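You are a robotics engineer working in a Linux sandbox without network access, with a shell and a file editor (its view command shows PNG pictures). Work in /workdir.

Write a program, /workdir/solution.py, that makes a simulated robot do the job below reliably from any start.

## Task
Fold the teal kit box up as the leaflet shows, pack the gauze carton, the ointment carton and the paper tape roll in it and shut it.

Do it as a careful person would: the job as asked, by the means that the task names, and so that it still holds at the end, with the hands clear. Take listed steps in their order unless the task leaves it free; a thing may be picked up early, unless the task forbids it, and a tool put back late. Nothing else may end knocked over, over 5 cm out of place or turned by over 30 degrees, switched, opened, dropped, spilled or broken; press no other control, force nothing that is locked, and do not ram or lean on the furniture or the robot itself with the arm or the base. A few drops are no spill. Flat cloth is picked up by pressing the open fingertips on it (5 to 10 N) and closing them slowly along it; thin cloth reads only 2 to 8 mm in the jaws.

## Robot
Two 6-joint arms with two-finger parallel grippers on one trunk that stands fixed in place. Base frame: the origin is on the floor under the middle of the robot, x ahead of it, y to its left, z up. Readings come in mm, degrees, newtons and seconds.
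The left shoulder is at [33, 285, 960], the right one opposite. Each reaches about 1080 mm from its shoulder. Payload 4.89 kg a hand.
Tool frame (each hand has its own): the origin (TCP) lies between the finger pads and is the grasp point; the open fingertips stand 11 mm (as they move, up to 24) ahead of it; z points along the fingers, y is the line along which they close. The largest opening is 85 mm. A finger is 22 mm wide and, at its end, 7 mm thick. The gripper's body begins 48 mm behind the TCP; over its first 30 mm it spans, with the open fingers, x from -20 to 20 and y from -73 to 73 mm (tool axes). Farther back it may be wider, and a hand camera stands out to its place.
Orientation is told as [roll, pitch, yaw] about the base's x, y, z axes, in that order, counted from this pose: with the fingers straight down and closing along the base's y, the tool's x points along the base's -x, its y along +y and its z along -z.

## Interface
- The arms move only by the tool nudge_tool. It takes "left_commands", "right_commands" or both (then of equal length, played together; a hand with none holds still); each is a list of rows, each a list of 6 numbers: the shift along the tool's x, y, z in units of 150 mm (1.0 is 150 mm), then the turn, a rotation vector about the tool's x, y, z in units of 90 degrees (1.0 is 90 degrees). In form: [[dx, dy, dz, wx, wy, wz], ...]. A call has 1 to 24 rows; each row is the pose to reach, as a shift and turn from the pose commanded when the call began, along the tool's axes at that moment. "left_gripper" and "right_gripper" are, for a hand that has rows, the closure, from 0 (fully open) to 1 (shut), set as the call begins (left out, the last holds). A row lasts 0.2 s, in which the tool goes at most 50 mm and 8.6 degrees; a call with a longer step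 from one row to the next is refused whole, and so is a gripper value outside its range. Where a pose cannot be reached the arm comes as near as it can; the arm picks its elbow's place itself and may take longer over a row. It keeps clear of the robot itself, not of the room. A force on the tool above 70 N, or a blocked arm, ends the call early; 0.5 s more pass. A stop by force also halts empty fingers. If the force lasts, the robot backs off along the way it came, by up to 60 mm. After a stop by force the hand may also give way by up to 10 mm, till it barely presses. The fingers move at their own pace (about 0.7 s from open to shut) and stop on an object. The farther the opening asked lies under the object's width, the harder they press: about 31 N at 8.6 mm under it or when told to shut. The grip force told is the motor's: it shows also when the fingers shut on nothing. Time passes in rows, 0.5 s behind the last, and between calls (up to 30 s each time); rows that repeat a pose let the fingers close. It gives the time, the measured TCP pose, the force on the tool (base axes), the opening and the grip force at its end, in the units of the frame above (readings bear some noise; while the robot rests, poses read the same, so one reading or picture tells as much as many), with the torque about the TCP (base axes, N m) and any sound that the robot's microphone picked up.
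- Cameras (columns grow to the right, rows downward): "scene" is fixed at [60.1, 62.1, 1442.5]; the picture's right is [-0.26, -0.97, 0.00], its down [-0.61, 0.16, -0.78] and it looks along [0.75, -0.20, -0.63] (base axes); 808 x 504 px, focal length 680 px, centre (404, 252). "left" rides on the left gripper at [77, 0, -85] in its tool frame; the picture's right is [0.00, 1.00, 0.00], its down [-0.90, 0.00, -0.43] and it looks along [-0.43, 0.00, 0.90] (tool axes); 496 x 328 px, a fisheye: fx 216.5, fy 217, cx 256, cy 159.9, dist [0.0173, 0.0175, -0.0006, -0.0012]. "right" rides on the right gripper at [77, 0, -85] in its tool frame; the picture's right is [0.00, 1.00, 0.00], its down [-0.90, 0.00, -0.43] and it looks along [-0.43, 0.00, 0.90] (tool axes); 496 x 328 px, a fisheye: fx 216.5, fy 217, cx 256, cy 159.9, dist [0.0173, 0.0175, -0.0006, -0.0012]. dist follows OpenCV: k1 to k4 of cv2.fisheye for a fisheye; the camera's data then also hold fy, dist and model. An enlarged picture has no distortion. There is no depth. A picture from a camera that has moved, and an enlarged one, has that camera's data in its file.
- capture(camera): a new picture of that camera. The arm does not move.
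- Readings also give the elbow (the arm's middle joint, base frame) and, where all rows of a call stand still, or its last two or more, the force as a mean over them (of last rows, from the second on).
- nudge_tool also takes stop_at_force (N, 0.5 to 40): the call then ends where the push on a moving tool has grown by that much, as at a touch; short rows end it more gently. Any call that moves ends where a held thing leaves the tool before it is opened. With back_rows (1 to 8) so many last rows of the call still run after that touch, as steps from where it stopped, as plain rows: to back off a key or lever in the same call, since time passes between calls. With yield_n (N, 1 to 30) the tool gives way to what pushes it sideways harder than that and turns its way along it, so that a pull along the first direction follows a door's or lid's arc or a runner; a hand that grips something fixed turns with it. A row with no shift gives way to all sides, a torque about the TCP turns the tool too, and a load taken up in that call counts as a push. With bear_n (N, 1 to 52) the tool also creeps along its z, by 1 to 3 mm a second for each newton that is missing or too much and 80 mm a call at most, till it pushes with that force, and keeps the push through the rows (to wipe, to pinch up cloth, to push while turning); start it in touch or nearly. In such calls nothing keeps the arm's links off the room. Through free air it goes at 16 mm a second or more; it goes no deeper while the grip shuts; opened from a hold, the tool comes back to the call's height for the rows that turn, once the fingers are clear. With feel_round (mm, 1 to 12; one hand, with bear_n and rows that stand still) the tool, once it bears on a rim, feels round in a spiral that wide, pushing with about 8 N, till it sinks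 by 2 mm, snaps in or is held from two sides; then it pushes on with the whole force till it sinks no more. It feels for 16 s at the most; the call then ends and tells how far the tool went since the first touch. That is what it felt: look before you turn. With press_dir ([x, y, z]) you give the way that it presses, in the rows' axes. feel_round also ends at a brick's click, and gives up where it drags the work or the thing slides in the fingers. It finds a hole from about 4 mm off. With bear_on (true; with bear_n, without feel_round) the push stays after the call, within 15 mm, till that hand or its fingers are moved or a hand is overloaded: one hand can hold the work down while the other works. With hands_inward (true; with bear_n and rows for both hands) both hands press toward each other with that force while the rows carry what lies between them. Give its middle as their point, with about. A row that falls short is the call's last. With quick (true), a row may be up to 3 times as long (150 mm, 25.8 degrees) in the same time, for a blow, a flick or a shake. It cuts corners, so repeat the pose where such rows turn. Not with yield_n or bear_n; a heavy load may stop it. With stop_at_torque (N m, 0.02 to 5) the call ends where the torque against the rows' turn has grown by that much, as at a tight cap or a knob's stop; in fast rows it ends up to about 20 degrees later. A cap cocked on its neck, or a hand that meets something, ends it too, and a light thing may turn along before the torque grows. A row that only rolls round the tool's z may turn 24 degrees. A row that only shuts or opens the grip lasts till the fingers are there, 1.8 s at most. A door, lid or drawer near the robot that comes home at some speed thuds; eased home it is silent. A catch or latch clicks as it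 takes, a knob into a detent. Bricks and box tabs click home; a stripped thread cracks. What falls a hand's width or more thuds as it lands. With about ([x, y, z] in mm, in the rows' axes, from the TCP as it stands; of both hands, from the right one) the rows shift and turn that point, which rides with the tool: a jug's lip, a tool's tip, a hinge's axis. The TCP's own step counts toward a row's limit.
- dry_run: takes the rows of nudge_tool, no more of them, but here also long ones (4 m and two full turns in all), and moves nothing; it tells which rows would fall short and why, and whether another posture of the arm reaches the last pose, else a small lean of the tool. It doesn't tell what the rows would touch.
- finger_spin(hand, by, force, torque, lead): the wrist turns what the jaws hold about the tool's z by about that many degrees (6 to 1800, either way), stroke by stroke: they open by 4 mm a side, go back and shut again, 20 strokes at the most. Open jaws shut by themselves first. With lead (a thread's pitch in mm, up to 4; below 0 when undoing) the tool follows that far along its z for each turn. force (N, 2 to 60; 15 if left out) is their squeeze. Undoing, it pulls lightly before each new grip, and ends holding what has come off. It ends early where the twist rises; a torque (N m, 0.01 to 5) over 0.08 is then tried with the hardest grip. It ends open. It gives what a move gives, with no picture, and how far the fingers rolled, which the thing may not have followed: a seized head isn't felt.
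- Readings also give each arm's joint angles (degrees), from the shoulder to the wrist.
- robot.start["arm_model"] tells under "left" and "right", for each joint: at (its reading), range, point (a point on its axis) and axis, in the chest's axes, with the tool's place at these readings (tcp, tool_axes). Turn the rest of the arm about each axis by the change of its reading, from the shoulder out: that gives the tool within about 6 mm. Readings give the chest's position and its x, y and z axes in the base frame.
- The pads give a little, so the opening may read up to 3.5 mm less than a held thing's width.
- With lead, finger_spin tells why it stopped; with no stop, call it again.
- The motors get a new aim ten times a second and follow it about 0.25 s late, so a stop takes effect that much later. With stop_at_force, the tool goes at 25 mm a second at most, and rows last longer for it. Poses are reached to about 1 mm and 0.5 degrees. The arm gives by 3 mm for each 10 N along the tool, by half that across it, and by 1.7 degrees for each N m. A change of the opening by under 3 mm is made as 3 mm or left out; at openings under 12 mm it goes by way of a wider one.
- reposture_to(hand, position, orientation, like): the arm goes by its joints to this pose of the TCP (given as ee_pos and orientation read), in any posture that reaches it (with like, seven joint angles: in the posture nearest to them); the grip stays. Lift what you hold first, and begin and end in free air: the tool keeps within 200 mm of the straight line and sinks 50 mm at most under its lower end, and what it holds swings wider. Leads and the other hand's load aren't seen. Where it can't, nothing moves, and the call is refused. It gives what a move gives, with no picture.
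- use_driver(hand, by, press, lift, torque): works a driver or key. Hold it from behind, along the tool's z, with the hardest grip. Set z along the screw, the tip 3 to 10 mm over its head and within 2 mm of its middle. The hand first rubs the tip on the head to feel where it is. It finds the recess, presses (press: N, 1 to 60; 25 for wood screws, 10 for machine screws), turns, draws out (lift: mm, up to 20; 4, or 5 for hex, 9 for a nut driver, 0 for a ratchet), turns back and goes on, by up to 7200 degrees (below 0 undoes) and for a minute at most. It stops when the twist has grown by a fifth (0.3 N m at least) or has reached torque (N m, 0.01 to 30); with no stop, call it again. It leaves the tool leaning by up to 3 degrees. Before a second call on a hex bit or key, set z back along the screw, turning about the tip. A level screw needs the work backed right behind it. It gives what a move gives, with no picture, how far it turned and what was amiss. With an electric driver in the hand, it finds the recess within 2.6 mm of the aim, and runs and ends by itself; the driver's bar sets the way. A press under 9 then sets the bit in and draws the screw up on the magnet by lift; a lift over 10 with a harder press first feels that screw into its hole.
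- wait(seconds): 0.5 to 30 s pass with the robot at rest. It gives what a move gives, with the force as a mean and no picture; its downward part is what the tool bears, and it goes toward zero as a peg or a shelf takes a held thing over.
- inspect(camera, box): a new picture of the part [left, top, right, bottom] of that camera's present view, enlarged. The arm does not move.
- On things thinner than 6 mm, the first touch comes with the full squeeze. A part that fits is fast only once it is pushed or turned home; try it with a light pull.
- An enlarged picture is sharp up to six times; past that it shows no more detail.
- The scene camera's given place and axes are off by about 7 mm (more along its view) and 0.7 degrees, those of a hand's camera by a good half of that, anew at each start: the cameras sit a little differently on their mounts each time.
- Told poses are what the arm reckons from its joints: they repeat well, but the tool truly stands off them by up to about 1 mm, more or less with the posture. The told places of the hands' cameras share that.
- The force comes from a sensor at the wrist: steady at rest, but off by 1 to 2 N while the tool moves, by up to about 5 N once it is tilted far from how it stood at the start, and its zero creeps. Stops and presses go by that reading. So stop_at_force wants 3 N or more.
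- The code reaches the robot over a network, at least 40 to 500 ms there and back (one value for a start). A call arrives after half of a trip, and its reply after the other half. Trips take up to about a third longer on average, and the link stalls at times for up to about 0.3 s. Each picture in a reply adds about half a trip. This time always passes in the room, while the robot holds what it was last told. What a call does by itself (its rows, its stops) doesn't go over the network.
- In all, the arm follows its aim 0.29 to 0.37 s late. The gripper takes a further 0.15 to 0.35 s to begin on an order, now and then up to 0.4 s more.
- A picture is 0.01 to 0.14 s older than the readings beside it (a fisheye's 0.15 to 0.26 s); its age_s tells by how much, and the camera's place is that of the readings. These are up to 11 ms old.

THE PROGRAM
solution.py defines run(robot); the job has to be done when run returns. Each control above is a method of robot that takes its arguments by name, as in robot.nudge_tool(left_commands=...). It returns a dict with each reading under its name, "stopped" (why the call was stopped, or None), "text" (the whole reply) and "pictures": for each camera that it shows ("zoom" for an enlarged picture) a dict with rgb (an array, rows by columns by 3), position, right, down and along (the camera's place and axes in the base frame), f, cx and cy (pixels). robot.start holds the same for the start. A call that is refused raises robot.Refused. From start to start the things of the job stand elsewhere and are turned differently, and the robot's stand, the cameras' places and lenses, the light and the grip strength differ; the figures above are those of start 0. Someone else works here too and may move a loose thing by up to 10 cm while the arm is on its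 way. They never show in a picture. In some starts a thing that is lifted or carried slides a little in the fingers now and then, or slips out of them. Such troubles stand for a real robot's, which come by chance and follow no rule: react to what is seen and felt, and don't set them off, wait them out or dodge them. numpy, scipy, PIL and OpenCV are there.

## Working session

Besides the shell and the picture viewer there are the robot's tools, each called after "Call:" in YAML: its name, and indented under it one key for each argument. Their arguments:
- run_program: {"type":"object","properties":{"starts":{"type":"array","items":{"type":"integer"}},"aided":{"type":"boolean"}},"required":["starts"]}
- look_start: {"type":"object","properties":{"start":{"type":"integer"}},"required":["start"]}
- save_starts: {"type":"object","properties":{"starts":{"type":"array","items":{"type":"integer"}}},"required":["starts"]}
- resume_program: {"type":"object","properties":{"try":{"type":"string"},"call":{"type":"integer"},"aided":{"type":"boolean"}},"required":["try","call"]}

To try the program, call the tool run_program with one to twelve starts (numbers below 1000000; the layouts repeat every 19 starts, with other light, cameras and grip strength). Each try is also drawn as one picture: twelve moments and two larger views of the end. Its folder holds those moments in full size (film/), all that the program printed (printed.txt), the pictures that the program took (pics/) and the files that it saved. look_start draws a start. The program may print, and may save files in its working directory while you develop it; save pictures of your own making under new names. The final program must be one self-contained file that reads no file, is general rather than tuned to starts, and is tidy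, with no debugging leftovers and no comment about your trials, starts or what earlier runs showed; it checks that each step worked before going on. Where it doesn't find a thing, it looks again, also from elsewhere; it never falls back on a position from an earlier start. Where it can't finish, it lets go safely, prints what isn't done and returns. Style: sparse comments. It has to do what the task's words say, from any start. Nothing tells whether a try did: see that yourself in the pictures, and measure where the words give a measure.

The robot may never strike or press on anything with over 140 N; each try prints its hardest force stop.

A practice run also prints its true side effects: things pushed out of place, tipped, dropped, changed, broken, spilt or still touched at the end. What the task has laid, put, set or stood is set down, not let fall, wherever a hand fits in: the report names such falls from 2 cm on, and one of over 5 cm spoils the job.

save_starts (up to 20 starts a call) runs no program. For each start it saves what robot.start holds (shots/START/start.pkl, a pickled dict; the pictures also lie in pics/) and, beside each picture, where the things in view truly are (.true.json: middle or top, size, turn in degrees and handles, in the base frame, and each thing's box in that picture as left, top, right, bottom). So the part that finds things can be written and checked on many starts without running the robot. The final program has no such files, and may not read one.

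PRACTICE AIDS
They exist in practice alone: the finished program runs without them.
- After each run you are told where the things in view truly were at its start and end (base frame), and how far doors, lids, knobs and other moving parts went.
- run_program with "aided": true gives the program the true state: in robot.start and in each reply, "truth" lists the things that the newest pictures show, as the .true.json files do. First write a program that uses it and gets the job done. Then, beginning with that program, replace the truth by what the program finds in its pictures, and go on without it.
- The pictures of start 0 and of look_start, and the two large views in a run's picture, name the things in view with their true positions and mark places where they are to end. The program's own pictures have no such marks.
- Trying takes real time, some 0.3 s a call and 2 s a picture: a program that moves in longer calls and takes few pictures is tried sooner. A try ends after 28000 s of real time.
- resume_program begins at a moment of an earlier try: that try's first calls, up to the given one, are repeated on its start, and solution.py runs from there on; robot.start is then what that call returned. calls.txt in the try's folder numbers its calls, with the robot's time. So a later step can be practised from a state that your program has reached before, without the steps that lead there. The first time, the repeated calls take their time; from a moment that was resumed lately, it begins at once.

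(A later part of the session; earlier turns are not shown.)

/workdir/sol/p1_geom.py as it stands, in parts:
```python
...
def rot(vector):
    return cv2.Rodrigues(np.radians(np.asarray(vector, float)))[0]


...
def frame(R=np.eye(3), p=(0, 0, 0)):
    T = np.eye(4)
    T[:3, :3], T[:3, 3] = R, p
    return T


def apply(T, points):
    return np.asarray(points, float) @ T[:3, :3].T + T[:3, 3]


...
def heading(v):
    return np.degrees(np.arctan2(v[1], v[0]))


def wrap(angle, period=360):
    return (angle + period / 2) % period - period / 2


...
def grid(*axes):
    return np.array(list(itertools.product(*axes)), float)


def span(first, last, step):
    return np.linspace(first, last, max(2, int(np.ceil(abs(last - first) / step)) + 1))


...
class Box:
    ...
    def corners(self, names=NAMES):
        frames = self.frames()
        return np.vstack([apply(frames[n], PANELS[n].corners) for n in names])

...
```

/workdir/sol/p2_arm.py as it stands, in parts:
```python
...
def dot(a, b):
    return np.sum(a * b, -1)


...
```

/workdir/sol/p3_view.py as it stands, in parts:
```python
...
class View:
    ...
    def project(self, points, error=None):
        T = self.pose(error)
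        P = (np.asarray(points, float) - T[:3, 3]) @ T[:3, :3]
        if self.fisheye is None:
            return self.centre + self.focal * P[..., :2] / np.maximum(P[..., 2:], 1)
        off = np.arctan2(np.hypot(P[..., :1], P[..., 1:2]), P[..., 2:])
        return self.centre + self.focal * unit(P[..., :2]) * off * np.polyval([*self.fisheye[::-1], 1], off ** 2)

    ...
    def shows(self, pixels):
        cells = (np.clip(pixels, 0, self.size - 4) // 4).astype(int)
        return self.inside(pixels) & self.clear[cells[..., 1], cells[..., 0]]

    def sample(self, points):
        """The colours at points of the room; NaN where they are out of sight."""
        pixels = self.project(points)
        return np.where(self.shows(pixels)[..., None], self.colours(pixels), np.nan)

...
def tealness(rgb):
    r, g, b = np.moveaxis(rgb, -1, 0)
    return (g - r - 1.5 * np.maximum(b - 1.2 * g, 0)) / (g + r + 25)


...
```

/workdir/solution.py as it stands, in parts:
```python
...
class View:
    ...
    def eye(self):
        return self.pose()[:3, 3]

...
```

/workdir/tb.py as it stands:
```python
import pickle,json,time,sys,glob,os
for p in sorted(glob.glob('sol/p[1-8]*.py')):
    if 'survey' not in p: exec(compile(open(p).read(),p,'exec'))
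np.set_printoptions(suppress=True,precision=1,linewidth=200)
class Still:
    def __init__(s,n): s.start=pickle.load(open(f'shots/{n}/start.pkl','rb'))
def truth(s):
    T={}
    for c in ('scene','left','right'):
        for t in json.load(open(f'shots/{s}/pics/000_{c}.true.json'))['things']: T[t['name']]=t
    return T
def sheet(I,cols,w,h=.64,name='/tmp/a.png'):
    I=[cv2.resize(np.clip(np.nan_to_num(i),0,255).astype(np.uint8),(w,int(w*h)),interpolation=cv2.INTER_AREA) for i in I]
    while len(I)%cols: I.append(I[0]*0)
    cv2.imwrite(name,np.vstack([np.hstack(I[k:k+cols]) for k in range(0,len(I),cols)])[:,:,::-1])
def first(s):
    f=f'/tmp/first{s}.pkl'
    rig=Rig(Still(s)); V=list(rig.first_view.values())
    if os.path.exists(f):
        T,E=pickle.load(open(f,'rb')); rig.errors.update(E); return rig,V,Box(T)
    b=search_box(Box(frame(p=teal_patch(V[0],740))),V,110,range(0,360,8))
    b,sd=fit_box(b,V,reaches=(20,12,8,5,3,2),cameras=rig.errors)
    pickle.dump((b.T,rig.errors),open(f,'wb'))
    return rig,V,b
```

View /tmp/a.png

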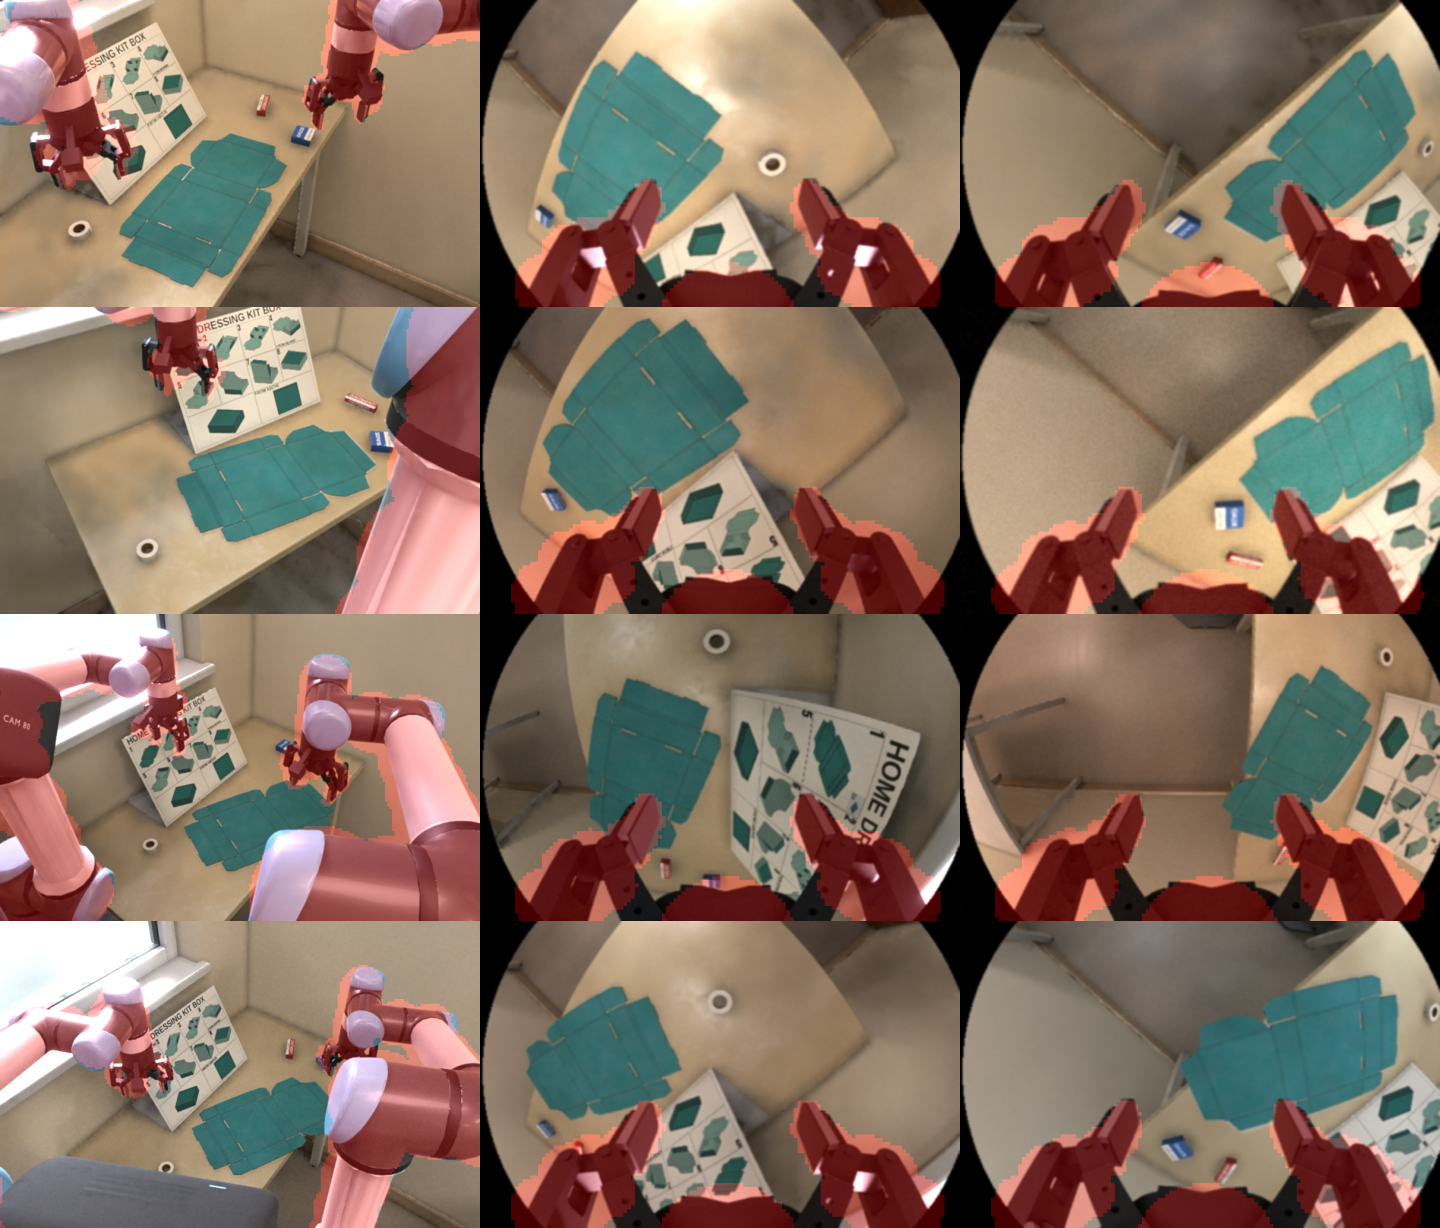

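```bash
cd /workdir && cat > sol/p4_room.py <<'E'
# ---------------------------------------------------------------- the room

def plane(T, xs, ys):
    """The points of a raster in the plane of T, by x and y."""
    return apply(T, grid(xs, ys, [0])).reshape(len(xs), len(ys), 3)


def darkening(views, T, xs, ys, width):
    """How steeply the table's plane darkens along x and y, as a mean over the views; teal does not count."""
    total, count = 0, 0.5
    for view in views:
        rgb = view.sample(plane(T, xs, ys))
        light = np.where(tealness(rgb) < 0.02, np.log(rgb[..., 0] + rgb[..., 1] + 10), np.nan)
        slope = -np.stack(np.gradient(cv2.GaussianBlur(light, (0, 0), width)), -1)
        size = np.linalg.norm(slope, axis=-1, keepdims=True)
        total = total + np.nan_to_num(slope / (size + 0.04 / width))
        count = count + np.isfinite(size)
    return total / count ** 0.7


def strongest_line(slope, xs, ys, turns):
    """The line across x at which the plane darkens most: its turn and its distance from the origin."""
    points, slope, best = grid(xs, ys), slope.reshape(-1, 2), []
    step = xs[1] - xs[0]
    for turn in turns:
        across, along = rot(turn * Z)[:2, :2].T
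        score = np.maximum(slope @ across - np.abs(slope @ along), 0)
        bins = np.arange(xs[0], xs[-1], step)
        sums = np.histogram(points @ across, bins, weights=score)[0]
        sums = np.convolve(sums, [0.5, 1, 0.5], 'same')
        best.append((sums.max(), turn, bins[sums.argmax()] + step / 2))
    return max(best)[1:]


class Table:
    """The table's axes: the origin on its front edge, x off that edge, y along it toward the box's lid."""

    def __init__(self, box, views):
        middle = apply(box.T, [0, 45, 0])
        sides = [box.T[:3, 0], -box.T[:3, 0]]
        out = min(sides, key=lambda side: side @ middle)
        T = frame(np.column_stack([out, box.T[:3, 1], Z]), middle)
        for xs, ys, turns, width in ((np.arange(60, 460, 4.0), np.arange(-480, 480, 4.0), np.arange(-42, 42, 0.5), 1),
                                     (np.arange(-24, 24, 1.0), np.arange(-400, 400, 1.0), np.arange(-2, 2, 0.1), 2)):
            turn, distance = strongest_line(darkening(views, T, xs, ys, width), xs, ys, turns)
            T = T @ frame(rot(turn * Z)) @ frame(p=distance * X)
        self.T = T
        self.near = -np.sign(T[:3, 1] @ middle)
        xs, ys = np.arange(230, 760, 4.0), np.arange(20, 460, 4.0)
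        sideways = T @ frame(np.column_stack([self.near * Y, -X, Z]))
        self.end = self.near * strongest_line(darkening(views, sideways, xs, ys, 1), xs, ys, [0])[1]
E
cat > /tmp/l.py <<'E'
exec(open('tb.py').read())
I=[]
for s in range(19):
    rig,V,b=first(s); t0=time.time(); t=Table(b,V); T=truth(s)
    L=apply(np.linalg.inv(t.T),T['leaflet']['centre']) if 'leaflet' in T else None
    print(s,t.T[:3,3],round(wrap(heading(t.T[:3,1]),180),1),t.near,t.end,L,T.get('leaflet',{}).get('yaw'),round(time.time()-t0,1))
    S=t.T@frame(np.column_stack([X,-t.near*Y,Z]),t.end*Y)
    P=plane(S,np.arange(-650,100,3),np.arange(-100,1200,3))
    im=np.nanmean([v.sample(P)/np.nanmedian(v.sample(P))*130 for v in V],0)
    im[217,::3]=[255,0,0]; im[::3,33]=[255,0,0]; im[::3,366]=[0,0,255]; im[33,::3]=[0,0,255]
    I.append(im)
sheet(I,4,433,.577)
E
python -W ignore /tmp/l.py
```

```text
0 [ 647.3 -161.6  742.4] -44.8 -1.0 -436.0 None None 0.2
1 [ 574.8 -231.5  733.4] -45.4 1.0 432.0 [-452.9  -78.2  139.6] -45.0 0.2
2 [664.  194.8 739.1] -0.3 -1.0 -476.0 [-451.   -26.6  133.9] 1.0 0.2
3 [ 585.2 -382.1  735. ] -45.0 1.0 544.0 [-432.7   41.5  138. ] -42.0 0.2
4 [ 637.2 -288.2  737.9] -44.6 -1.0 -512.0 None None 0.2
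5 [ 555.3 -278.1  737.8] -44.9 -1.0 -452.0 [-440.2   91.6  135.2] -46.0 0.2
6 [694.9 145.3 742.5] -0.3 -1.0 -456.0 [-449.    51.7  130.5] 1.0 0.2
7 [ 576.  -303.   738.9] -44.9 -1.0 -484.0 [-444.    41.8  134.1] -48.0 0.2
8 [ 681.7 -333.1  736.4] -45.1 -1.0 -568.0 [-446.3  -66.8  136.6] -45.0 0.2
9 [ 563.7 -358.3  735.6] -44.9 -1.0 -512.0 [-443.8  -11.4  137.4] -45.0 0.2
10 [ 662.  -177.   738.2] -45.0 -1.0 -456.0 None None 0.2
11 [ 584.9 -237.5  736.3] -45.0 -1.0 -440.0 None None 0.2
12 [680.2  95.  736.3] -0.1 -1.0 -376.0 [-444.     8.9  136.7] 0.0 0.2
13 [ 636.4 -291.5  739.9] -45.0 -1.0 -520.0 None None 0.2
14 [660.7 142.8 732.1] -0.7 -1.0 -264.0 [-453.2   68.4  140.9] 1.0 0.2
15 [ 660.1 -174.2  741. ] -45.0 -1.0 -452.0 None None 0.2
16 [ 557.9 -356.3  737.2] -46.1 -1.0 -516.0 None None 0.2
17 [ 664.3 -316.9  739.6] -45.0 -1.0 -556.0 [-441.6  -67.5  133.4] -48.0 0.2
18 [405.7 349.4 739.7] 66.0 1.0 248.0 [-161.9 -274.   133.3] -3.0 0.2
```

View /tmp/a.png

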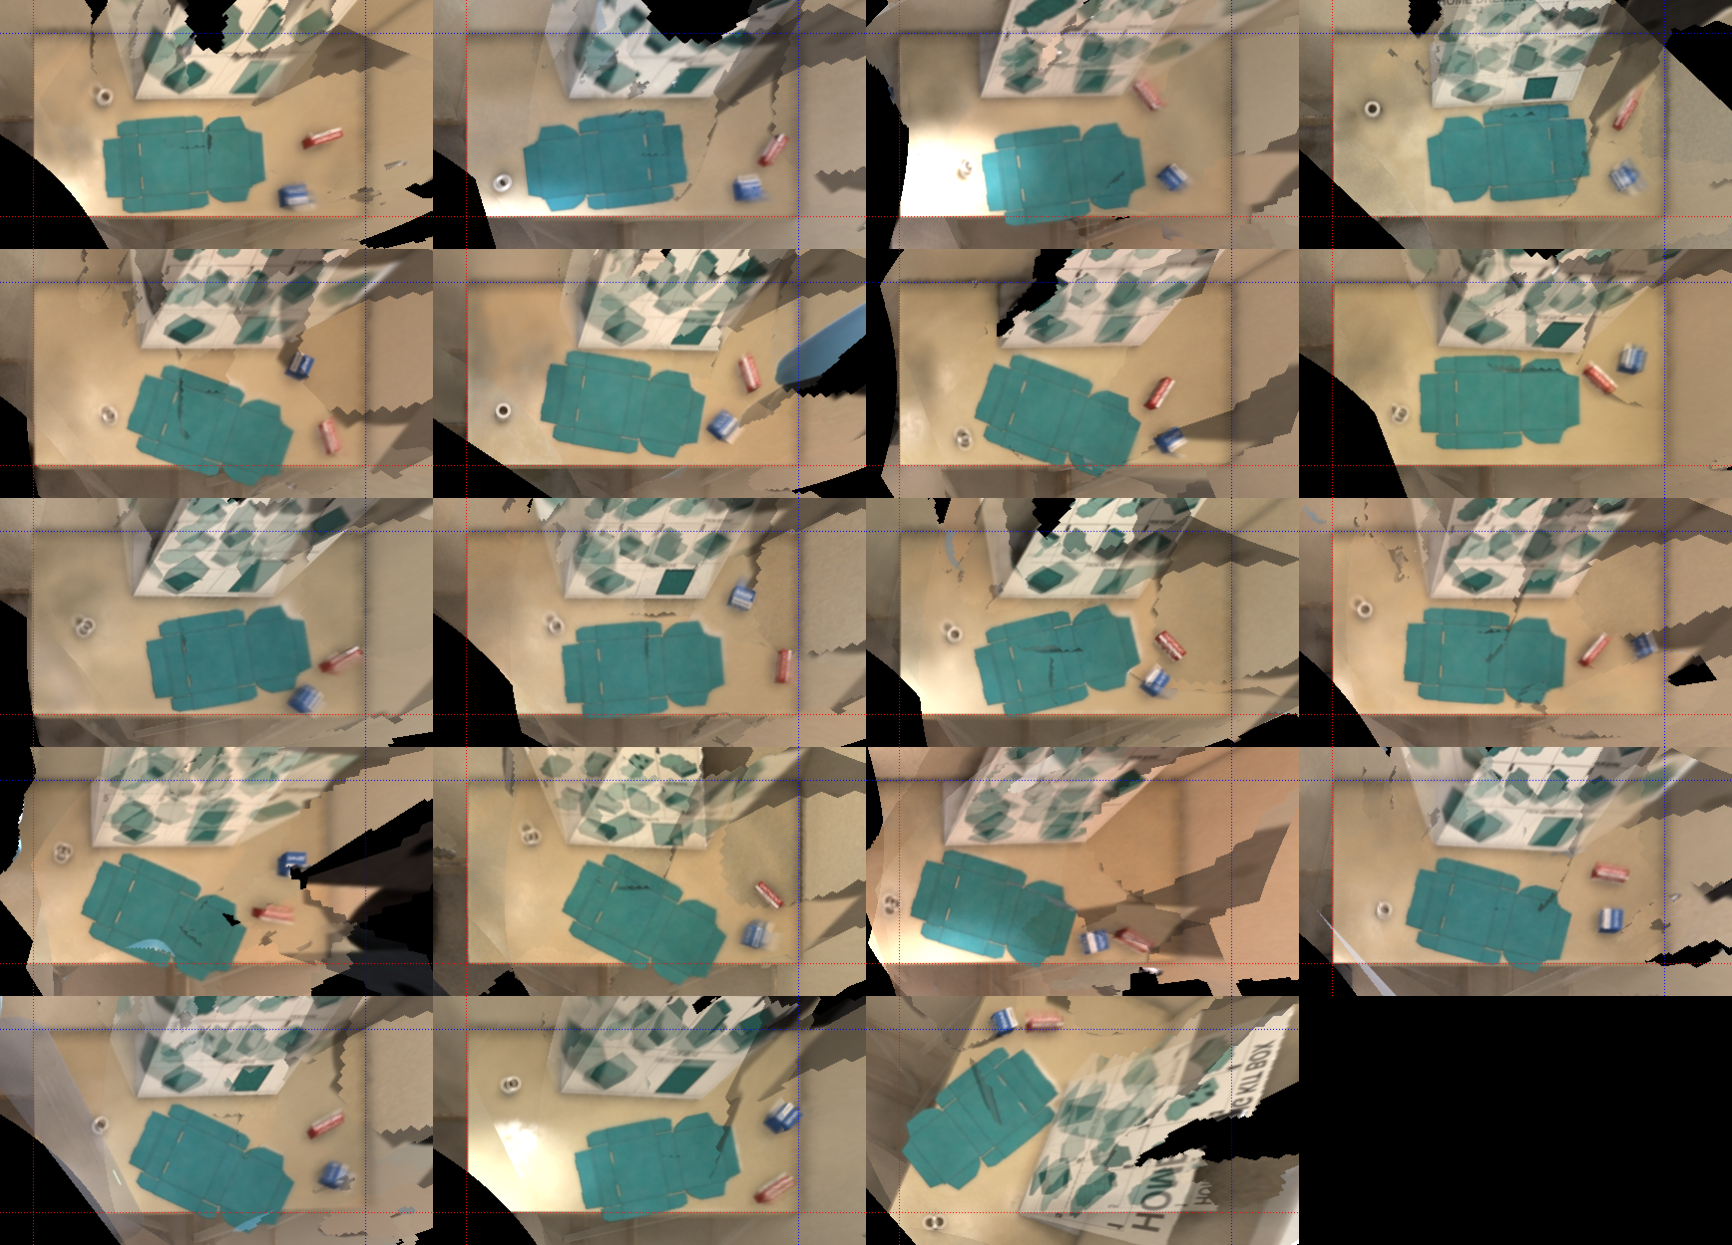

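```bash
cd /workdir && python - <<'E'
s=open('sol/p4_room.py').read()
s=s[:s.index('def strongest_line')]+'''def strongest_line(views, T, xs, ys, turns=(0,), width=1):
    """The line across x at which the plane darkens most: its strength, and axes that have it as their y."""
    points, slope, best = grid(xs, ys), darkening(views, T, xs, ys, width).reshape(-1, 2), []
    for turn in turns:
        across, along = rot(turn * Z)[:2, :2].T
        score = np.maximum(slope @ across - np.abs(slope @ along), 0)
        sums = np.histogram(points @ across, xs - (xs[1] - xs[0]) / 2, weights=score)[0]
        sums = np.convolve(sums, [0.5, 1, 0.5], 'same')
        best.append((sums.max(), turn, xs[sums.argmax()]))
    strength, turn, distance = max(best)
    return strength, T @ frame(rot(turn * Z)) @ frame(p=distance * X)


def find_edge(box, views):
    """The table's axes: the origin on its front edge, x off that edge, y along it toward the box's lid."""
    lines = [strongest_line(views, box.T @ frame(np.diag([side, 1, 1]), 45 * Y), np.arange(60, 340, 4.0),
                            np.arange(-480, 480, 4.0), np.arange(-42, 42, 0.5)) for side in (1, -1)]
    print([round(l[0]) for l in lines])
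    T = max(lines, key=lambda line: line[0])[1]
    return strongest_line(views, T, np.arange(-24, 24.0), np.arange(-400, 400.0), np.arange(-2, 2, 0.1), 2)[1]


def find_ends(T, views, things):
    """Where along the edge the table ends, beyond the points of the things on it."""
    ends = []
    for sign in (-1, 1):
        first = (sign * apply(np.linalg.inv(T), things)[:, 1]).max() + 15
        line = strongest_line(views, T @ frame(np.column_stack([sign * Y, -X, Z])),
                              np.arange(first, first + 360, 4.0), np.arange(20, 500, 4.0))[1]
        ends.append(apply(np.linalg.inv(T), line[:3, 3])[1])
    return ends


LEAFLET = (324, 420)  # up its slope and across
LEAFLET_LEAN = 35


def find_leaflet(T, views):
    """The leaflet's axes: the origin in the middle of its foot, x up its slope, z out of its face."""
    xs, ys, best = np.arange(-24, LEAFLET[0] + 24, 6.0), np.arange(-600, 600, 6.0), []
    high, wide = np.array(LEAFLET) // 6
    for back in range(250, 480, 6):
        F = T @ frame(rot([0, -90 - LEAFLET_LEAN, 0]) @ np.diag([1, 1, -1]), -back * X)
        slope = darkening(views, F, xs, ys, 1)
        teal = np.nanmedian([tealness(view.sample(plane(F, xs, ys))) for view in views] + [0 * slope[..., 0]], 0)
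        within = (teal[4:4 + high] > 0.08).sum(0) / high + slope[4 + high, :, 0] - slope[4, :, 0]
        sides = slope[4:4 + high, :, 1].sum(0)
        score = np.convolve(within, np.ones(wide + 1), 'valid') + sides[wide:] - sides[:-wide]
        best.append((score.max(), F @ frame(p=ys[score.argmax() + wide // 2] * Y)))
    return max(best, key=lambda found: found[0])[1]
'''
open('sol/p4_room.py','w').write(s)
E
cat > /tmp/l.py <<'E'
exec(open('tb.py').read())
I=[]
for s in range(19):
    rig,V,b=first(s); t0=time.time(); t=find_edge(b,V); T=truth(s); inv=np.linalg.inv(t)
    L=apply(inv,T['leaflet']['centre'])+[96,0,0] if 'leaflet' in T else None
    F=find_leaflet(t,V)
    e=find_ends(t,V,np.vstack([b.corners()]+[T[n]['centre'] for n in ('gauze carton','ointment carton','paper tape roll')]))
    print(s,round(wrap(heading(t[:3,1]),180),1),np.round(e),round(e[1]-e[0]),L,apply(inv,F[:3,3]),round(time.time()-t0,1))
E
python -W ignore /tmp/l.py | paste - -
```

```text
[243, 92]	0 -44.7 [-433.  555.] 989 None [-352.   78.    0.] 1.3
[71, 303]	1 -45.5 [-544.  433.] 977 [-357.5  -77.4  139.6] [-358.  -84.    0.] 1.3
[161, 97]	2 -0.2 [-473.  505.] 977 [-355.6  -25.8  133.9] [-364.  -18.    0.] 1.3
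[41, 310]	3 -44.9 [-451.  541.] 992 [-336.3   40.8  138. ] [-304.   42.    0.] 1.3
[144, 77]	4 -44.6 [-511.  482.] 993 None [-310.    6.    0.] 1.4
[275, 54]	5 -45.0 [-449.  541.] 990 [-343.9   89.3  135.2] [-364.  102.    0.] 1.4
[153, 68]	6 -0.3 [-451.  537.] 988 [-353.4   53.1  130.5] [-466.  168.    0.] 1.3
[322, 40]	7 -44.9 [-480.  514.] 994 [-347.5   41.8  134.1] [-304.   18.    0.] 1.3
[216, 73]	8 -44.9 [-566.  411.] 977 [-350.   -63.6  136.6] [-352.  -60.    0.] 1.3
[152, 83]	9 -45.0 [-511.  477.] 988 [-348.3  -12.2  137.4] [-352.  -12.    0.] 1.3
[308, 59]	10 -45.0 [-455.  522.] 977 None [-316.   42.    0.] 1.3
[285, 53]	11 -45.0 [-440.  540.] 979 None [-310.   54.    0.] 1.4
[100, 77]	12 -0.1 [-378.  495.] 873 [-348.5   10.1  136.7] [-352.   18.    0.] 1.4
[132, 61]	13 -45.0 [-518.  477.] 994 None [-316.   -6.    0.] 1.3
[162, 75]	14 -0.7 [-314.  554.] 868 [-356.7   68.4  140.9] [-364.   84.    0.] 1.3
[160, 80]	15 -45.1 [-453.  526.] 979 None [-358.   66.    0.] 1.2
[73, 65]	16 -46.8 [-520.  468.] 988 None [-364.    6.    0.] 1.2
[191, 100]	17 -45.0 [-553.  442.] 995 [-345.1  -67.5  133.4] [-358.  -54.    0.] 1.2
[52, 114]	18 0.1 [-512.  365.] 877 [-344.1    3.7  133.3] [-352.    6.    0.] 1.2
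```

```bash
cd /workdir && python - <<'E'
s=open('sol/p4_room.py').read()
s=s.replace("    print([round(l[0]) for l in lines])\n","")
s=s[:s.index('LEAFLET = ')]+'''LEAFLET = (324, 420)  # up its slope and across
LEAFLET_LEAN = 35


def find_leaflet(T, views):
    """The leaflet's axes: the origin in the middle of its foot, x up its slope, z out of its face."""
    foot = strongest_line(views, T, np.arange(-460, -260, 3.0), np.arange(-360, 360, 3.0), np.arange(-6, 6, 0.5))[1]
    F = foot @ frame(rot([0, -90 - LEAFLET_LEAN, 0]) @ np.diag([1, 1, -1]))
    xs, ys, wide = np.arange(6, LEAFLET[0], 5.0), np.arange(-500, 500, 5.0), LEAFLET[1] // 5
    sides = darkening(views, F, xs, ys, 1)[..., 1].mean(0)
    teal = np.mean([tealness(view.sample(plane(F, xs, ys))) > 0.08 for view in views], (0, 1))
    score = np.convolve(teal, np.ones(wide + 1), 'valid') / teal.sum() + sides[wide:] - sides[:-wide]
    return F @ frame(p=ys[score.argmax() + wide // 2] * Y)
'''
open('sol/p4_room.py','w').write(s)
E
python -W ignore /tmp/l.py | cut -c1-200 | awk '{$3="";$4="";print}'
```

```text
0 -44.7   989 None [-355. 75. 0.] 0.3
1 -45.5   977 [-357.5 -77.4 139.6] [-357.3 -83.1 0. ] 0.3
2 -0.2   977 [-355.6 -25.8 133.9] [-366.8 -12.8 0. ] 0.3
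3 -44.9   992 [-336.3 40.8 138. ] [-351.2 25.3 0. ] 0.4
4 -44.6   993 None [-352.2 16.9 0. ] 0.4
5 -45.0   990 [-343.9 89.3 135.2] [-351.2 95.4 0. ] 0.4
6 -0.3   988 [-353.4 53.1 130.5] [-368.7 93.6 0. ] 0.4
7 -44.9   994 [-347.5 41.8 134.1] [-353.2 43.5 0. ] 0.4
8 -44.9   977 [-350. -63.6 136.6] [-355.5 -56.9 0. ] 0.4
9 -45.0   988 [-348.3 -12.2 137.4] [-352.2 -8.9 0. ] 0.3
10 -45.0   977 None [-352.5 51.9 0. ] 0.3
11 -45.0   979 None [-352.6 66.9 0. ] 0.3
12 -0.1   873 [-348.5 10.1 136.7] [-355.2 16.9 0. ] 0.3
13 -45.0   994 None [-352.3 -5.8 0. ] 0.3
14 -0.7   868 [-356.7 68.4 140.9] [-362.5 83.7 0. ] 0.3
15 -45.1   979 None [-345.6 66.2 0. ] 0.3
16 -46.8   988 None [-358.3 2.5 0. ] 0.3
17 -45.0   995 [-345.1 -67.5 133.4] [-350.2 -58.7 0. ] 0.3
18 0.1   877 [-344.1 3.7 133.3] [-349.8 9.8 0. ] 0.3
```

```bash
cd /workdir && cat >> sol/p4_room.py <<'E'


GAUZE, OINTMENT, TAPE = 'gauze carton', 'ointment carton', 'paper tape roll'
SIZES = {GAUZE: (58, 55, 22), OINTMENT: (92, 28, 21), TAPE: (44, 44, 19)}


def ring_mean(image, inner, outer, step):
    axis = step * np.arange(-int(outer / step), int(outer / step) + 1)
    radius = np.hypot(*np.meshgrid(axis, axis))
    kernel = ((radius >= inner) & (radius <= outer)).astype(np.float32)
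    known = cv2.filter2D(np.isfinite(image).astype(np.float32), -1, kernel)
    total = cv2.filter2D(np.nan_to_num(image).astype(np.float32), -1, kernel)
    return np.where(known > 0.8 * kernel.sum(), total / np.maximum(known, 1), np.nan)


def likeness(name, rgb, step):
    """How much each place of a top view looks like the middle of this item; about 1 where it is."""
    r, g, b = np.moveaxis(rgb, -1, 0)
    if name == TAPE:
        light = np.log(b + 0.3 * r + 15)
        hole, ring, around = (ring_mean(light, *radii, step) for radii in ((0, 10), (14.5, 20.5), (25, 31)))
        return np.minimum(1.2 * (ring - hole), 2.5 * (ring - around) + 0.5)
    tint = (b - 1.25 * g if name == GAUZE else r - 1.75 * g) / (r + g + b + 30)
    return 2 * ring_mean(np.clip(tint / 0.08, 0, 1), 0, 28 if name == GAUZE else 22, step)


def spot_item(name, views, T, xs, ys):
    """The likeliest place of an item that lies on the plane of T, and how sure that is."""
    points = plane(T, xs, ys)
    maps = np.array([likeness(name, view.sample(points + SIZES[name][2] * Z), xs[1] - xs[0]) for view in views])
    score = np.nansum(np.clip(maps, -0.2, 1), 0) / (np.isfinite(maps).sum(0) + 0.4)
    return points.reshape(-1, 3)[score.argmax()], score.max()


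def fit_carton(name, views, place):
    """The pose at which the carton's silhouette stands out best from its ground."""
    length, width, height = SIZES[name]
    rim = np.array([(x, s * width / 2, 0, 0, s, 0) for s in (-1, 1) for x in span(3 - length / 2, length / 2 - 3, 5)]
                   + [(s * length / 2, y, 0, s, 0, 0) for s in (-1, 1) for y in span(3 - width / 2, width / 2 - 3, 3)])
    around = place + 75 * np.array([rot(turn * Z)[0] for turn in range(0, 360, 6)])

    def hue(rgb):
        return (rgb + 8) / (rgb + 8).sum(-1, keepdims=True)

    views = [view for view in views if view.shows(view.project(around)).sum() > 15]
    grounds = [np.nanmedian(hue(view.sample(around)), 0) for view in views]
    yaw = 0
    for turns, radius, step, band in ((range(0, 180, 6), 28, 4, 4), (range(-6, 7, 2), 5, 1, 2), (range(-2, 3), 1, 0.5, 1.2)):
        places, best = place + grid(*[span(-radius, radius, step)] * 2, [0]), []
        for turn in turns:
            R = rot((yaw + turn) * Z)
            points, normals, score = rim[:, :3] @ R.T, rim[:, 3:] @ R.T, np.zeros(len(places))
            for view, ground in zip(views, grounds):
                facing = (dot(normals, view.eye() - place - points) > 0)[:, None]
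                inner = points + np.where(facing, band * (Z - 0.5 * normals), height * Z - band * normals)
                outer = points + np.where(facing, 0, height * Z) + band * normals
                inner, outer = (np.minimum(np.abs(hue(view.sample(places[:, None] + p)) - ground).sum(-1), 0.14)
                                for p in (inner, outer))
                score += np.nansum(inner - outer, 1)
            best.append((score.max(), yaw + turn, tuple(places[score.argmax()])))
        _, yaw, place = max(best)
        place = np.array(place)
    return frame(rot(yaw * Z), place)


def find_item(name, views, T, xs, ys):
    """The pose of an item on the plane of T, or None."""
    place, sure = spot_item(name, views, T, xs, ys)
    if sure < 0.2:
        return None
    if name == TAPE:
        return frame(p=spot_item(name, views, frame(p=place), *[np.arange(-42, 43.0)] * 2)[0])
    return fit_carton(name, views, place)
E
cat > /tmp/l.py <<'E'
exec(open('tb.py').read())
print({tuple(truth(s)[n]['size']) for s in range(19) for n in SIZES})
for s in range(19):
    rig,V,b=first(s); t0=time.time(); t=find_edge(b,V); T=truth(s); out=[]
    xs,ys=np.arange(-560,40,3.),np.arange(-620,620,3.)
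    for n in SIZES:
        P=find_item(n,V,t,xs,ys); sure=spot_item(n,V,t,xs,ys)[1]
        out+=[round(sure,2),None if P is None else (P[:2,3]-T[n]['centre'][:2]).round(),'' if P is None or n==TAPE else round(wrap(heading(P[:3,0])-T[n]['yaw'],180)),'|']
    print(s,*out,round(time.time()-t0,1))
E
python -W ignore /tmp/l.py
```

```text
{(44.0, 44.0, 19.0), (58.0, 55.0, 22.0), (92.0, 28.0, 21.0)}
0 0.51 [-3.  3.] -1 | 0.71 [-25.  16.] 1 | 0.83 [-8.  3.]  | 1.4
1 0.88 [-4. -4.] 2 | 0.51 [-18.  -7.] -2 | 0.83 [-5. -2.]  | 1.4
2 0.54 [2. 4.] 1 | 0.06 None  | 0.88 [-4.  0.]  | 1.0
3 0.27 [ 4. -2.] 1 | 0.45 [-19.  -7.] 0 | 0.83 [-4. -3.]  | 1.5
4 0.4 [3. 0.] 1 | 0.06 None  | 0.88 [-1. -3.]  | 1.0
5 0.51 [4. 3.] -1 | 0.23 [2. 1.] 0 | 0.71 [-3. -1.]  | 1.5
6 0.6 [-0. -1.] -2 | 0.56 [0. 1.] 6 | 0.88 [-5.  1.]  | 1.2
7 0.2 [ 2. -4.] 2 | 0.49 [ 7. -1.] 0 | 0.83 [-4. -4.]  | 1.3
8 0.7 [ 1. -3.] 0 | 0.67 [-16.   0.] 0 | 0.86 [5. 0.]  | 1.5
9 0.41 [-0.  1.] -90 | 0.37 [ 3. -6.] -1 | 0.8 [2. 1.]  | 1.3
10 0.56 [-5. -3.] -90 | 0.16 None  | 0.86 [ 0. -1.]  | 1.1
11 0.31 [4. 0.] -1 | 0.46 [-15.  -3.] 0 | 0.83 [-0.  2.]  | 1.4
12 0.54 [-1.  5.] 1 | 0.49 [-14.   3.] 1 | 0.88 [-5. -1.]  | 1.4
13 0.17 None  | 0.14 None  | 0.87 [-1.  2.]  | 0.7
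14 0.17 None  | 0.56 [-55.  18.] 32 | 0.88 [ 3. -1.]  | 1.1
15 0.51 [ 0. -3.] 1 | 0.28 [1. 2.] -7 | 0.73 [ 0. -1.]  | 1.3
16 0.53 [ 1. -2.] -2 | 0.57 [-25.   8.] 1 | 0.71 [-1. -0.]  | 1.6
17 0.61 [-1. -3.] 88 | 0.56 [-23.   4.] -1 | 0.83 [ 1. -0.]  | 1.4
18 0.44 [-1. -2.] 1 | 0.4 [ -6. -19.] -1 | 0.83 [-3. -7.]  | 1.4
```

```bash
cd /workdir && cat > /tmp/l2.py <<'E'
exec(open('tb.py').read())
I=[]
for s,n in ((0,OINTMENT),(2,OINTMENT),(4,OINTMENT),(13,OINTMENT),(14,OINTMENT),(16,OINTMENT),(13,GAUZE),(14,GAUZE),(7,GAUZE),(3,GAUZE)):
    rig,V,b=first(s); T=truth(s)[n]; F=frame(rot(T['yaw']*Z),[*T['centre'][:2],b.T[2,3]+21])
    for v in V:
        im=v.sample(plane(F,np.arange(-70,70,.5),np.arange(-70,70,.5))); I.append(im*1.3)
        if s in(2,4,13) and np.isfinite(im[140,140,0]): print(s,im[140,125:160:8].round(),im[20,20].round())
sheet(I,9,160,1)
E
python -W ignore /tmp/l2.py | tr -d '\n' | tr -s ' '
```

```text
2 [[135. 123. 119.] [132. 112. 108.] [118. 85. 81.] [133. 95. 90.] [133. 94. 88.]] [129. 119. 108.]2 [[125. 97. 90.] [127. 95. 88.] [125. 88. 81.] [123. 81. 73.] [120. 76. 67.]] [122. 109. 95.]2 [[122. 88. 79.] [125. 89. 79.] [125. 86. 75.] [123. 83. 71.] [120. 79. 67.]] [115. 96. 82.]4 [[134. 116. 107.] [133. 107. 98.] [118. 81. 72.] [128. 85. 77.] [129. 86. 76.]] [111. 89. 65.]4 [[128. 98. 91.] [132. 100. 92.] [133. 99. 90.] [132. 96. 86.] [129. 92. 80.]] [nan nan nan]4 [[167. 130. 120.] [173. 131. 121.] [169. 120. 109.] [166. 113. 101.] [166. 111. 98.]] [159. 131. 98.]13 [[122. 91. 80.] [106. 59. 49.] [142. 98. 89.] [137. 93. 84.] [ 99. 53. 44.]] [112. 96. 71.]13 [[ 98. 104. 113.] [ 38. 59. 87.] [ 42. 62. 94.] [ 71. 85. 108.] [ 94. 105. 119.]] [119. 103. 78.]13 [[101. 103. 109.] [ 90. 95. 105.] [ 83. 90. 104.] [ 78. 87. 104.] [ 74. 84. 103.]] [106. 92.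 72.]13 [[ 98. 98. 101.] [ 68. 75. 87.] [ 75. 82. 94.] [ 97. 101. 110.] [ 99. 102. 110.]] [nan nan nan]
```

View /tmp/a.png

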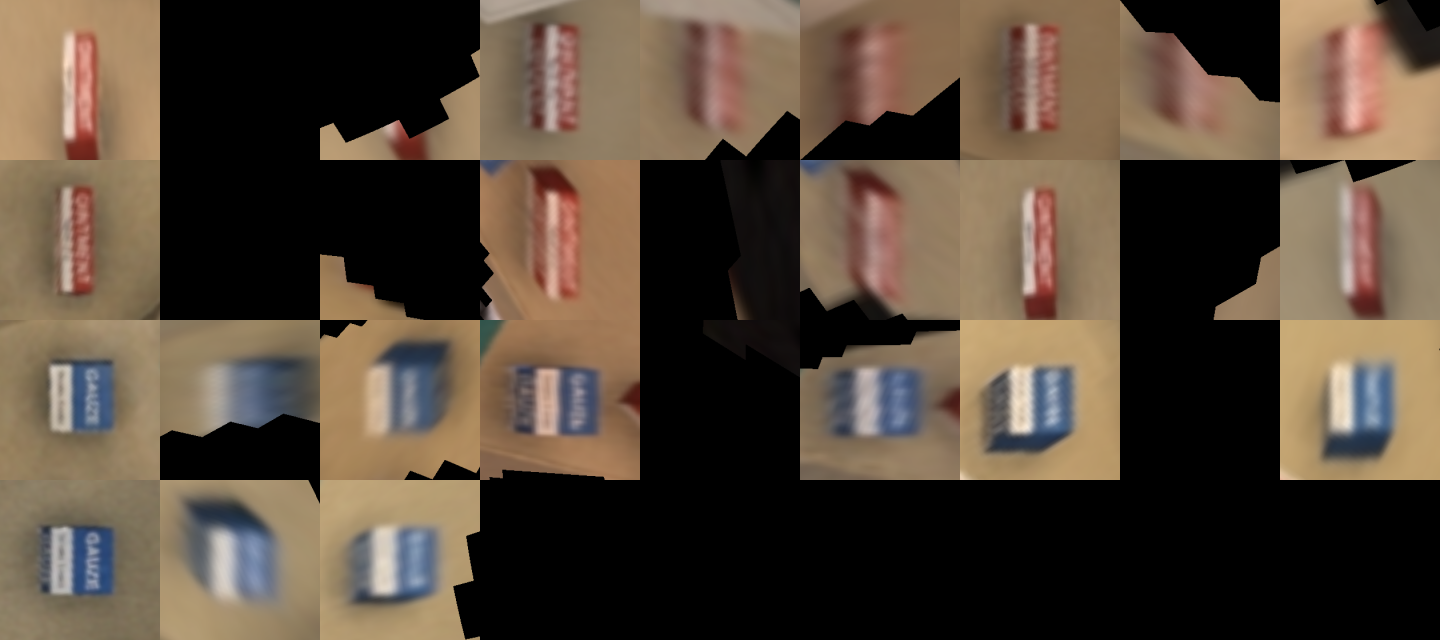

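```bash
cd /workdir && python - <<'E'
s=open('sol/p4_room.py').read()
a=s.index('def likeness'); b=s.index('def spot_item')
s=s[:a]+'''def tints(rgb, ground):
    """Logarithms of red, green and blue against the usual colour of the ground."""
    ground = ground[np.isfinite(ground[..., 0])]
    plain = ground[tealness(ground) < 0.05]
    usual = np.median(plain if len(plain) > 10 else np.vstack([ground, [120, 105, 85]]), 0)
    return np.moveaxis(np.log((rgb + 8) / (usual + 8)), -1, 0)


def likeness(name, rgb, step):
    """How much each place of a top view looks like the middle of this item; about 1 where it is."""
    r, g, b = tints(rgb, rgb)
    if name == TAPE:
        hole, ring, around = (ring_mean(b + r, *radii, step) for radii in ((0, 10), (14.5, 20.5), (25, 31)))
        return np.minimum(0.6 * (ring - hole), 1.25 * (ring - around) + 0.5)
    tint = b - g - 0.45 * (g - r) - 0.17 if name == GAUZE else r - g - 0.06 - np.maximum(g - b, 0)
    return ring_mean(np.clip(tint / 0.12, 0, 1), 0, 26 if name == GAUZE else 18, step)


'''+s[b:]
a=s.index('def fit_carton'); b=s.index('def find_item')
s=s[:a]+'''def fit_carton(name, views, place):
    """The pose at which the carton's silhouette stands out best from its ground."""
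    length, width, height = SIZES[name]
    rim = np.array([row for s in (-0.5, 0.5) for t in np.linspace(-0.42, 0.42, 12)
                    for row in ((t * length, s * width, 0, 0, 2 * s, 0), (s * length, t * width, 0, 2 * s, 0, 0))])
    around = place + 70 * np.array([rot(turn * Z)[0] for turn in range(0, 360, 6)])
    grounds = [(view, view.sample(around)) for view in views if view.shows(view.project(around)).sum() > 15]

    def contrast(view, ground, points):
        r, g, b = tints(view.sample(points), ground)
        return np.minimum(np.abs(r - g) + np.abs(b - g) + np.maximum(b, 0), 0.35)

    yaw = 0
    for turns, radius, step, band in ((range(0, 180, 6), 40, 4, 4), (range(-6, 7, 2), 5, 1, 2), (range(-2, 3), 1, 0.5, 1.2)):
        places, best = place + grid(*[span(-radius, radius, step)] * 2, [0]), []
        for turn in turns:
            R = rot((yaw + turn) * Z)
            points, normals, score = rim[:, :3] @ R.T, rim[:, 3:] @ R.T, np.zeros(len(places))
            for view, ground in grounds:
                facing = (dot(normals, view.eye() - place - points) > 0)[:, None]
                inner = points + np.where(facing, band * (Z - 0.5 * normals), height * Z - band * normals)
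                outer = points + np.where(facing, 0, height * Z) + band * normals
                score += np.nansum(contrast(view, ground, places[:, None] + inner)
                                   - contrast(view, ground, places[:, None] + outer), 1)
            best.append((score.max(), yaw + turn, tuple(places[score.argmax()])))
        _, yaw, place = max(best)
        place = np.array(place)
    return frame(rot(yaw * Z), place)


'''+s[b:]
open('sol/p4_room.py','w').write(s)
E
python -W ignore /tmp/l.py
```

```text
{(44.0, 44.0, 19.0), (58.0, 55.0, 22.0), (92.0, 28.0, 21.0)}
0 0.73 [-1.  2.] 0 | 0.72 [-11.   8.] 0 | 0.83 [-8.  3.]  | 1.6
1 0.76 [-2. -1.] -1 | 0.64 [-6. -5.] -3 | 0.83 [-5. -3.]  | 1.6
2 0.74 [3. 4.] 1 | 0.63 [1. 2.] -1 | 0.88 [-4.  0.]  | 1.6
3 0.66 [ 3. -3.] 0 | 0.63 [ 1. -2.] 0 | 0.83 [-4. -3.]  | 1.8
4 0.55 [ 6. -0.] 1 | 0.6 [2. 1.] 1 | 0.88 [-1. -3.]  | 1.6
5 0.74 [ 2. -0.] 0 | 0.55 [1. 3.] 0 | 0.71 [-3. -1.]  | 1.8
6 0.64 [0. 1.] 0 | 0.65 [1. 1.] 0 | 0.88 [-5.  1.]  | 1.3
7 0.68 [ 3. -5.] -2 | 0.82 [ 3. -1.] -2 | 0.83 [-4. -4.]  | 1.5
8 0.77 [ 2. -4.] 1 | 0.7 [-4. -2.] -1 | 0.86 [5. 0.]  | 1.7
9 0.53 [ 3. -2.] -1 | 0.85 [ 0. -1.] 0 | 0.8 [2. 1.]  | 1.5
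10 0.71 [-2. -4.] 0 | 0.52 [-4. -3.] 0 | 0.86 [ 0. -1.]  | 1.5
11 0.59 [5. 2.] 0 | 0.62 [ 2. -5.] -3 | 0.83 [-0.  2.]  | 1.5
12 0.62 [-4.  6.] -89 | 0.65 [-11.   2.] -2 | 0.88 [-5. -1.]  | 1.5
13 0.76 [ 1. -3.] -5 | 0.51 [-1.  1.] 1 | 0.87 [-1.  2.]  | 1.5
14 0.68 [10. -0.] 0 | 0.69 [ 1. -6.] -18 | 0.88 [ 3. -1.]  | 1.5
15 0.67 [ 3. -2.] 1 | 0.61 [-1. -2.] -1 | 0.73 [ 0. -1.]  | 1.3
16 0.74 [ 1. -1.] -1 | 0.71 [-3.  3.] 0 | 0.71 [-1. -0.]  | 1.8
17 0.68 [-2. -1.] 89 | 0.68 [-3.  2.] 0 | 0.83 [ 1. -0.]  | 1.6
18 0.66 [ 1. -2.] 0 | 0.57 [-1. -1.] 4 | 0.83 [-3. -7.]  | 1.6
```

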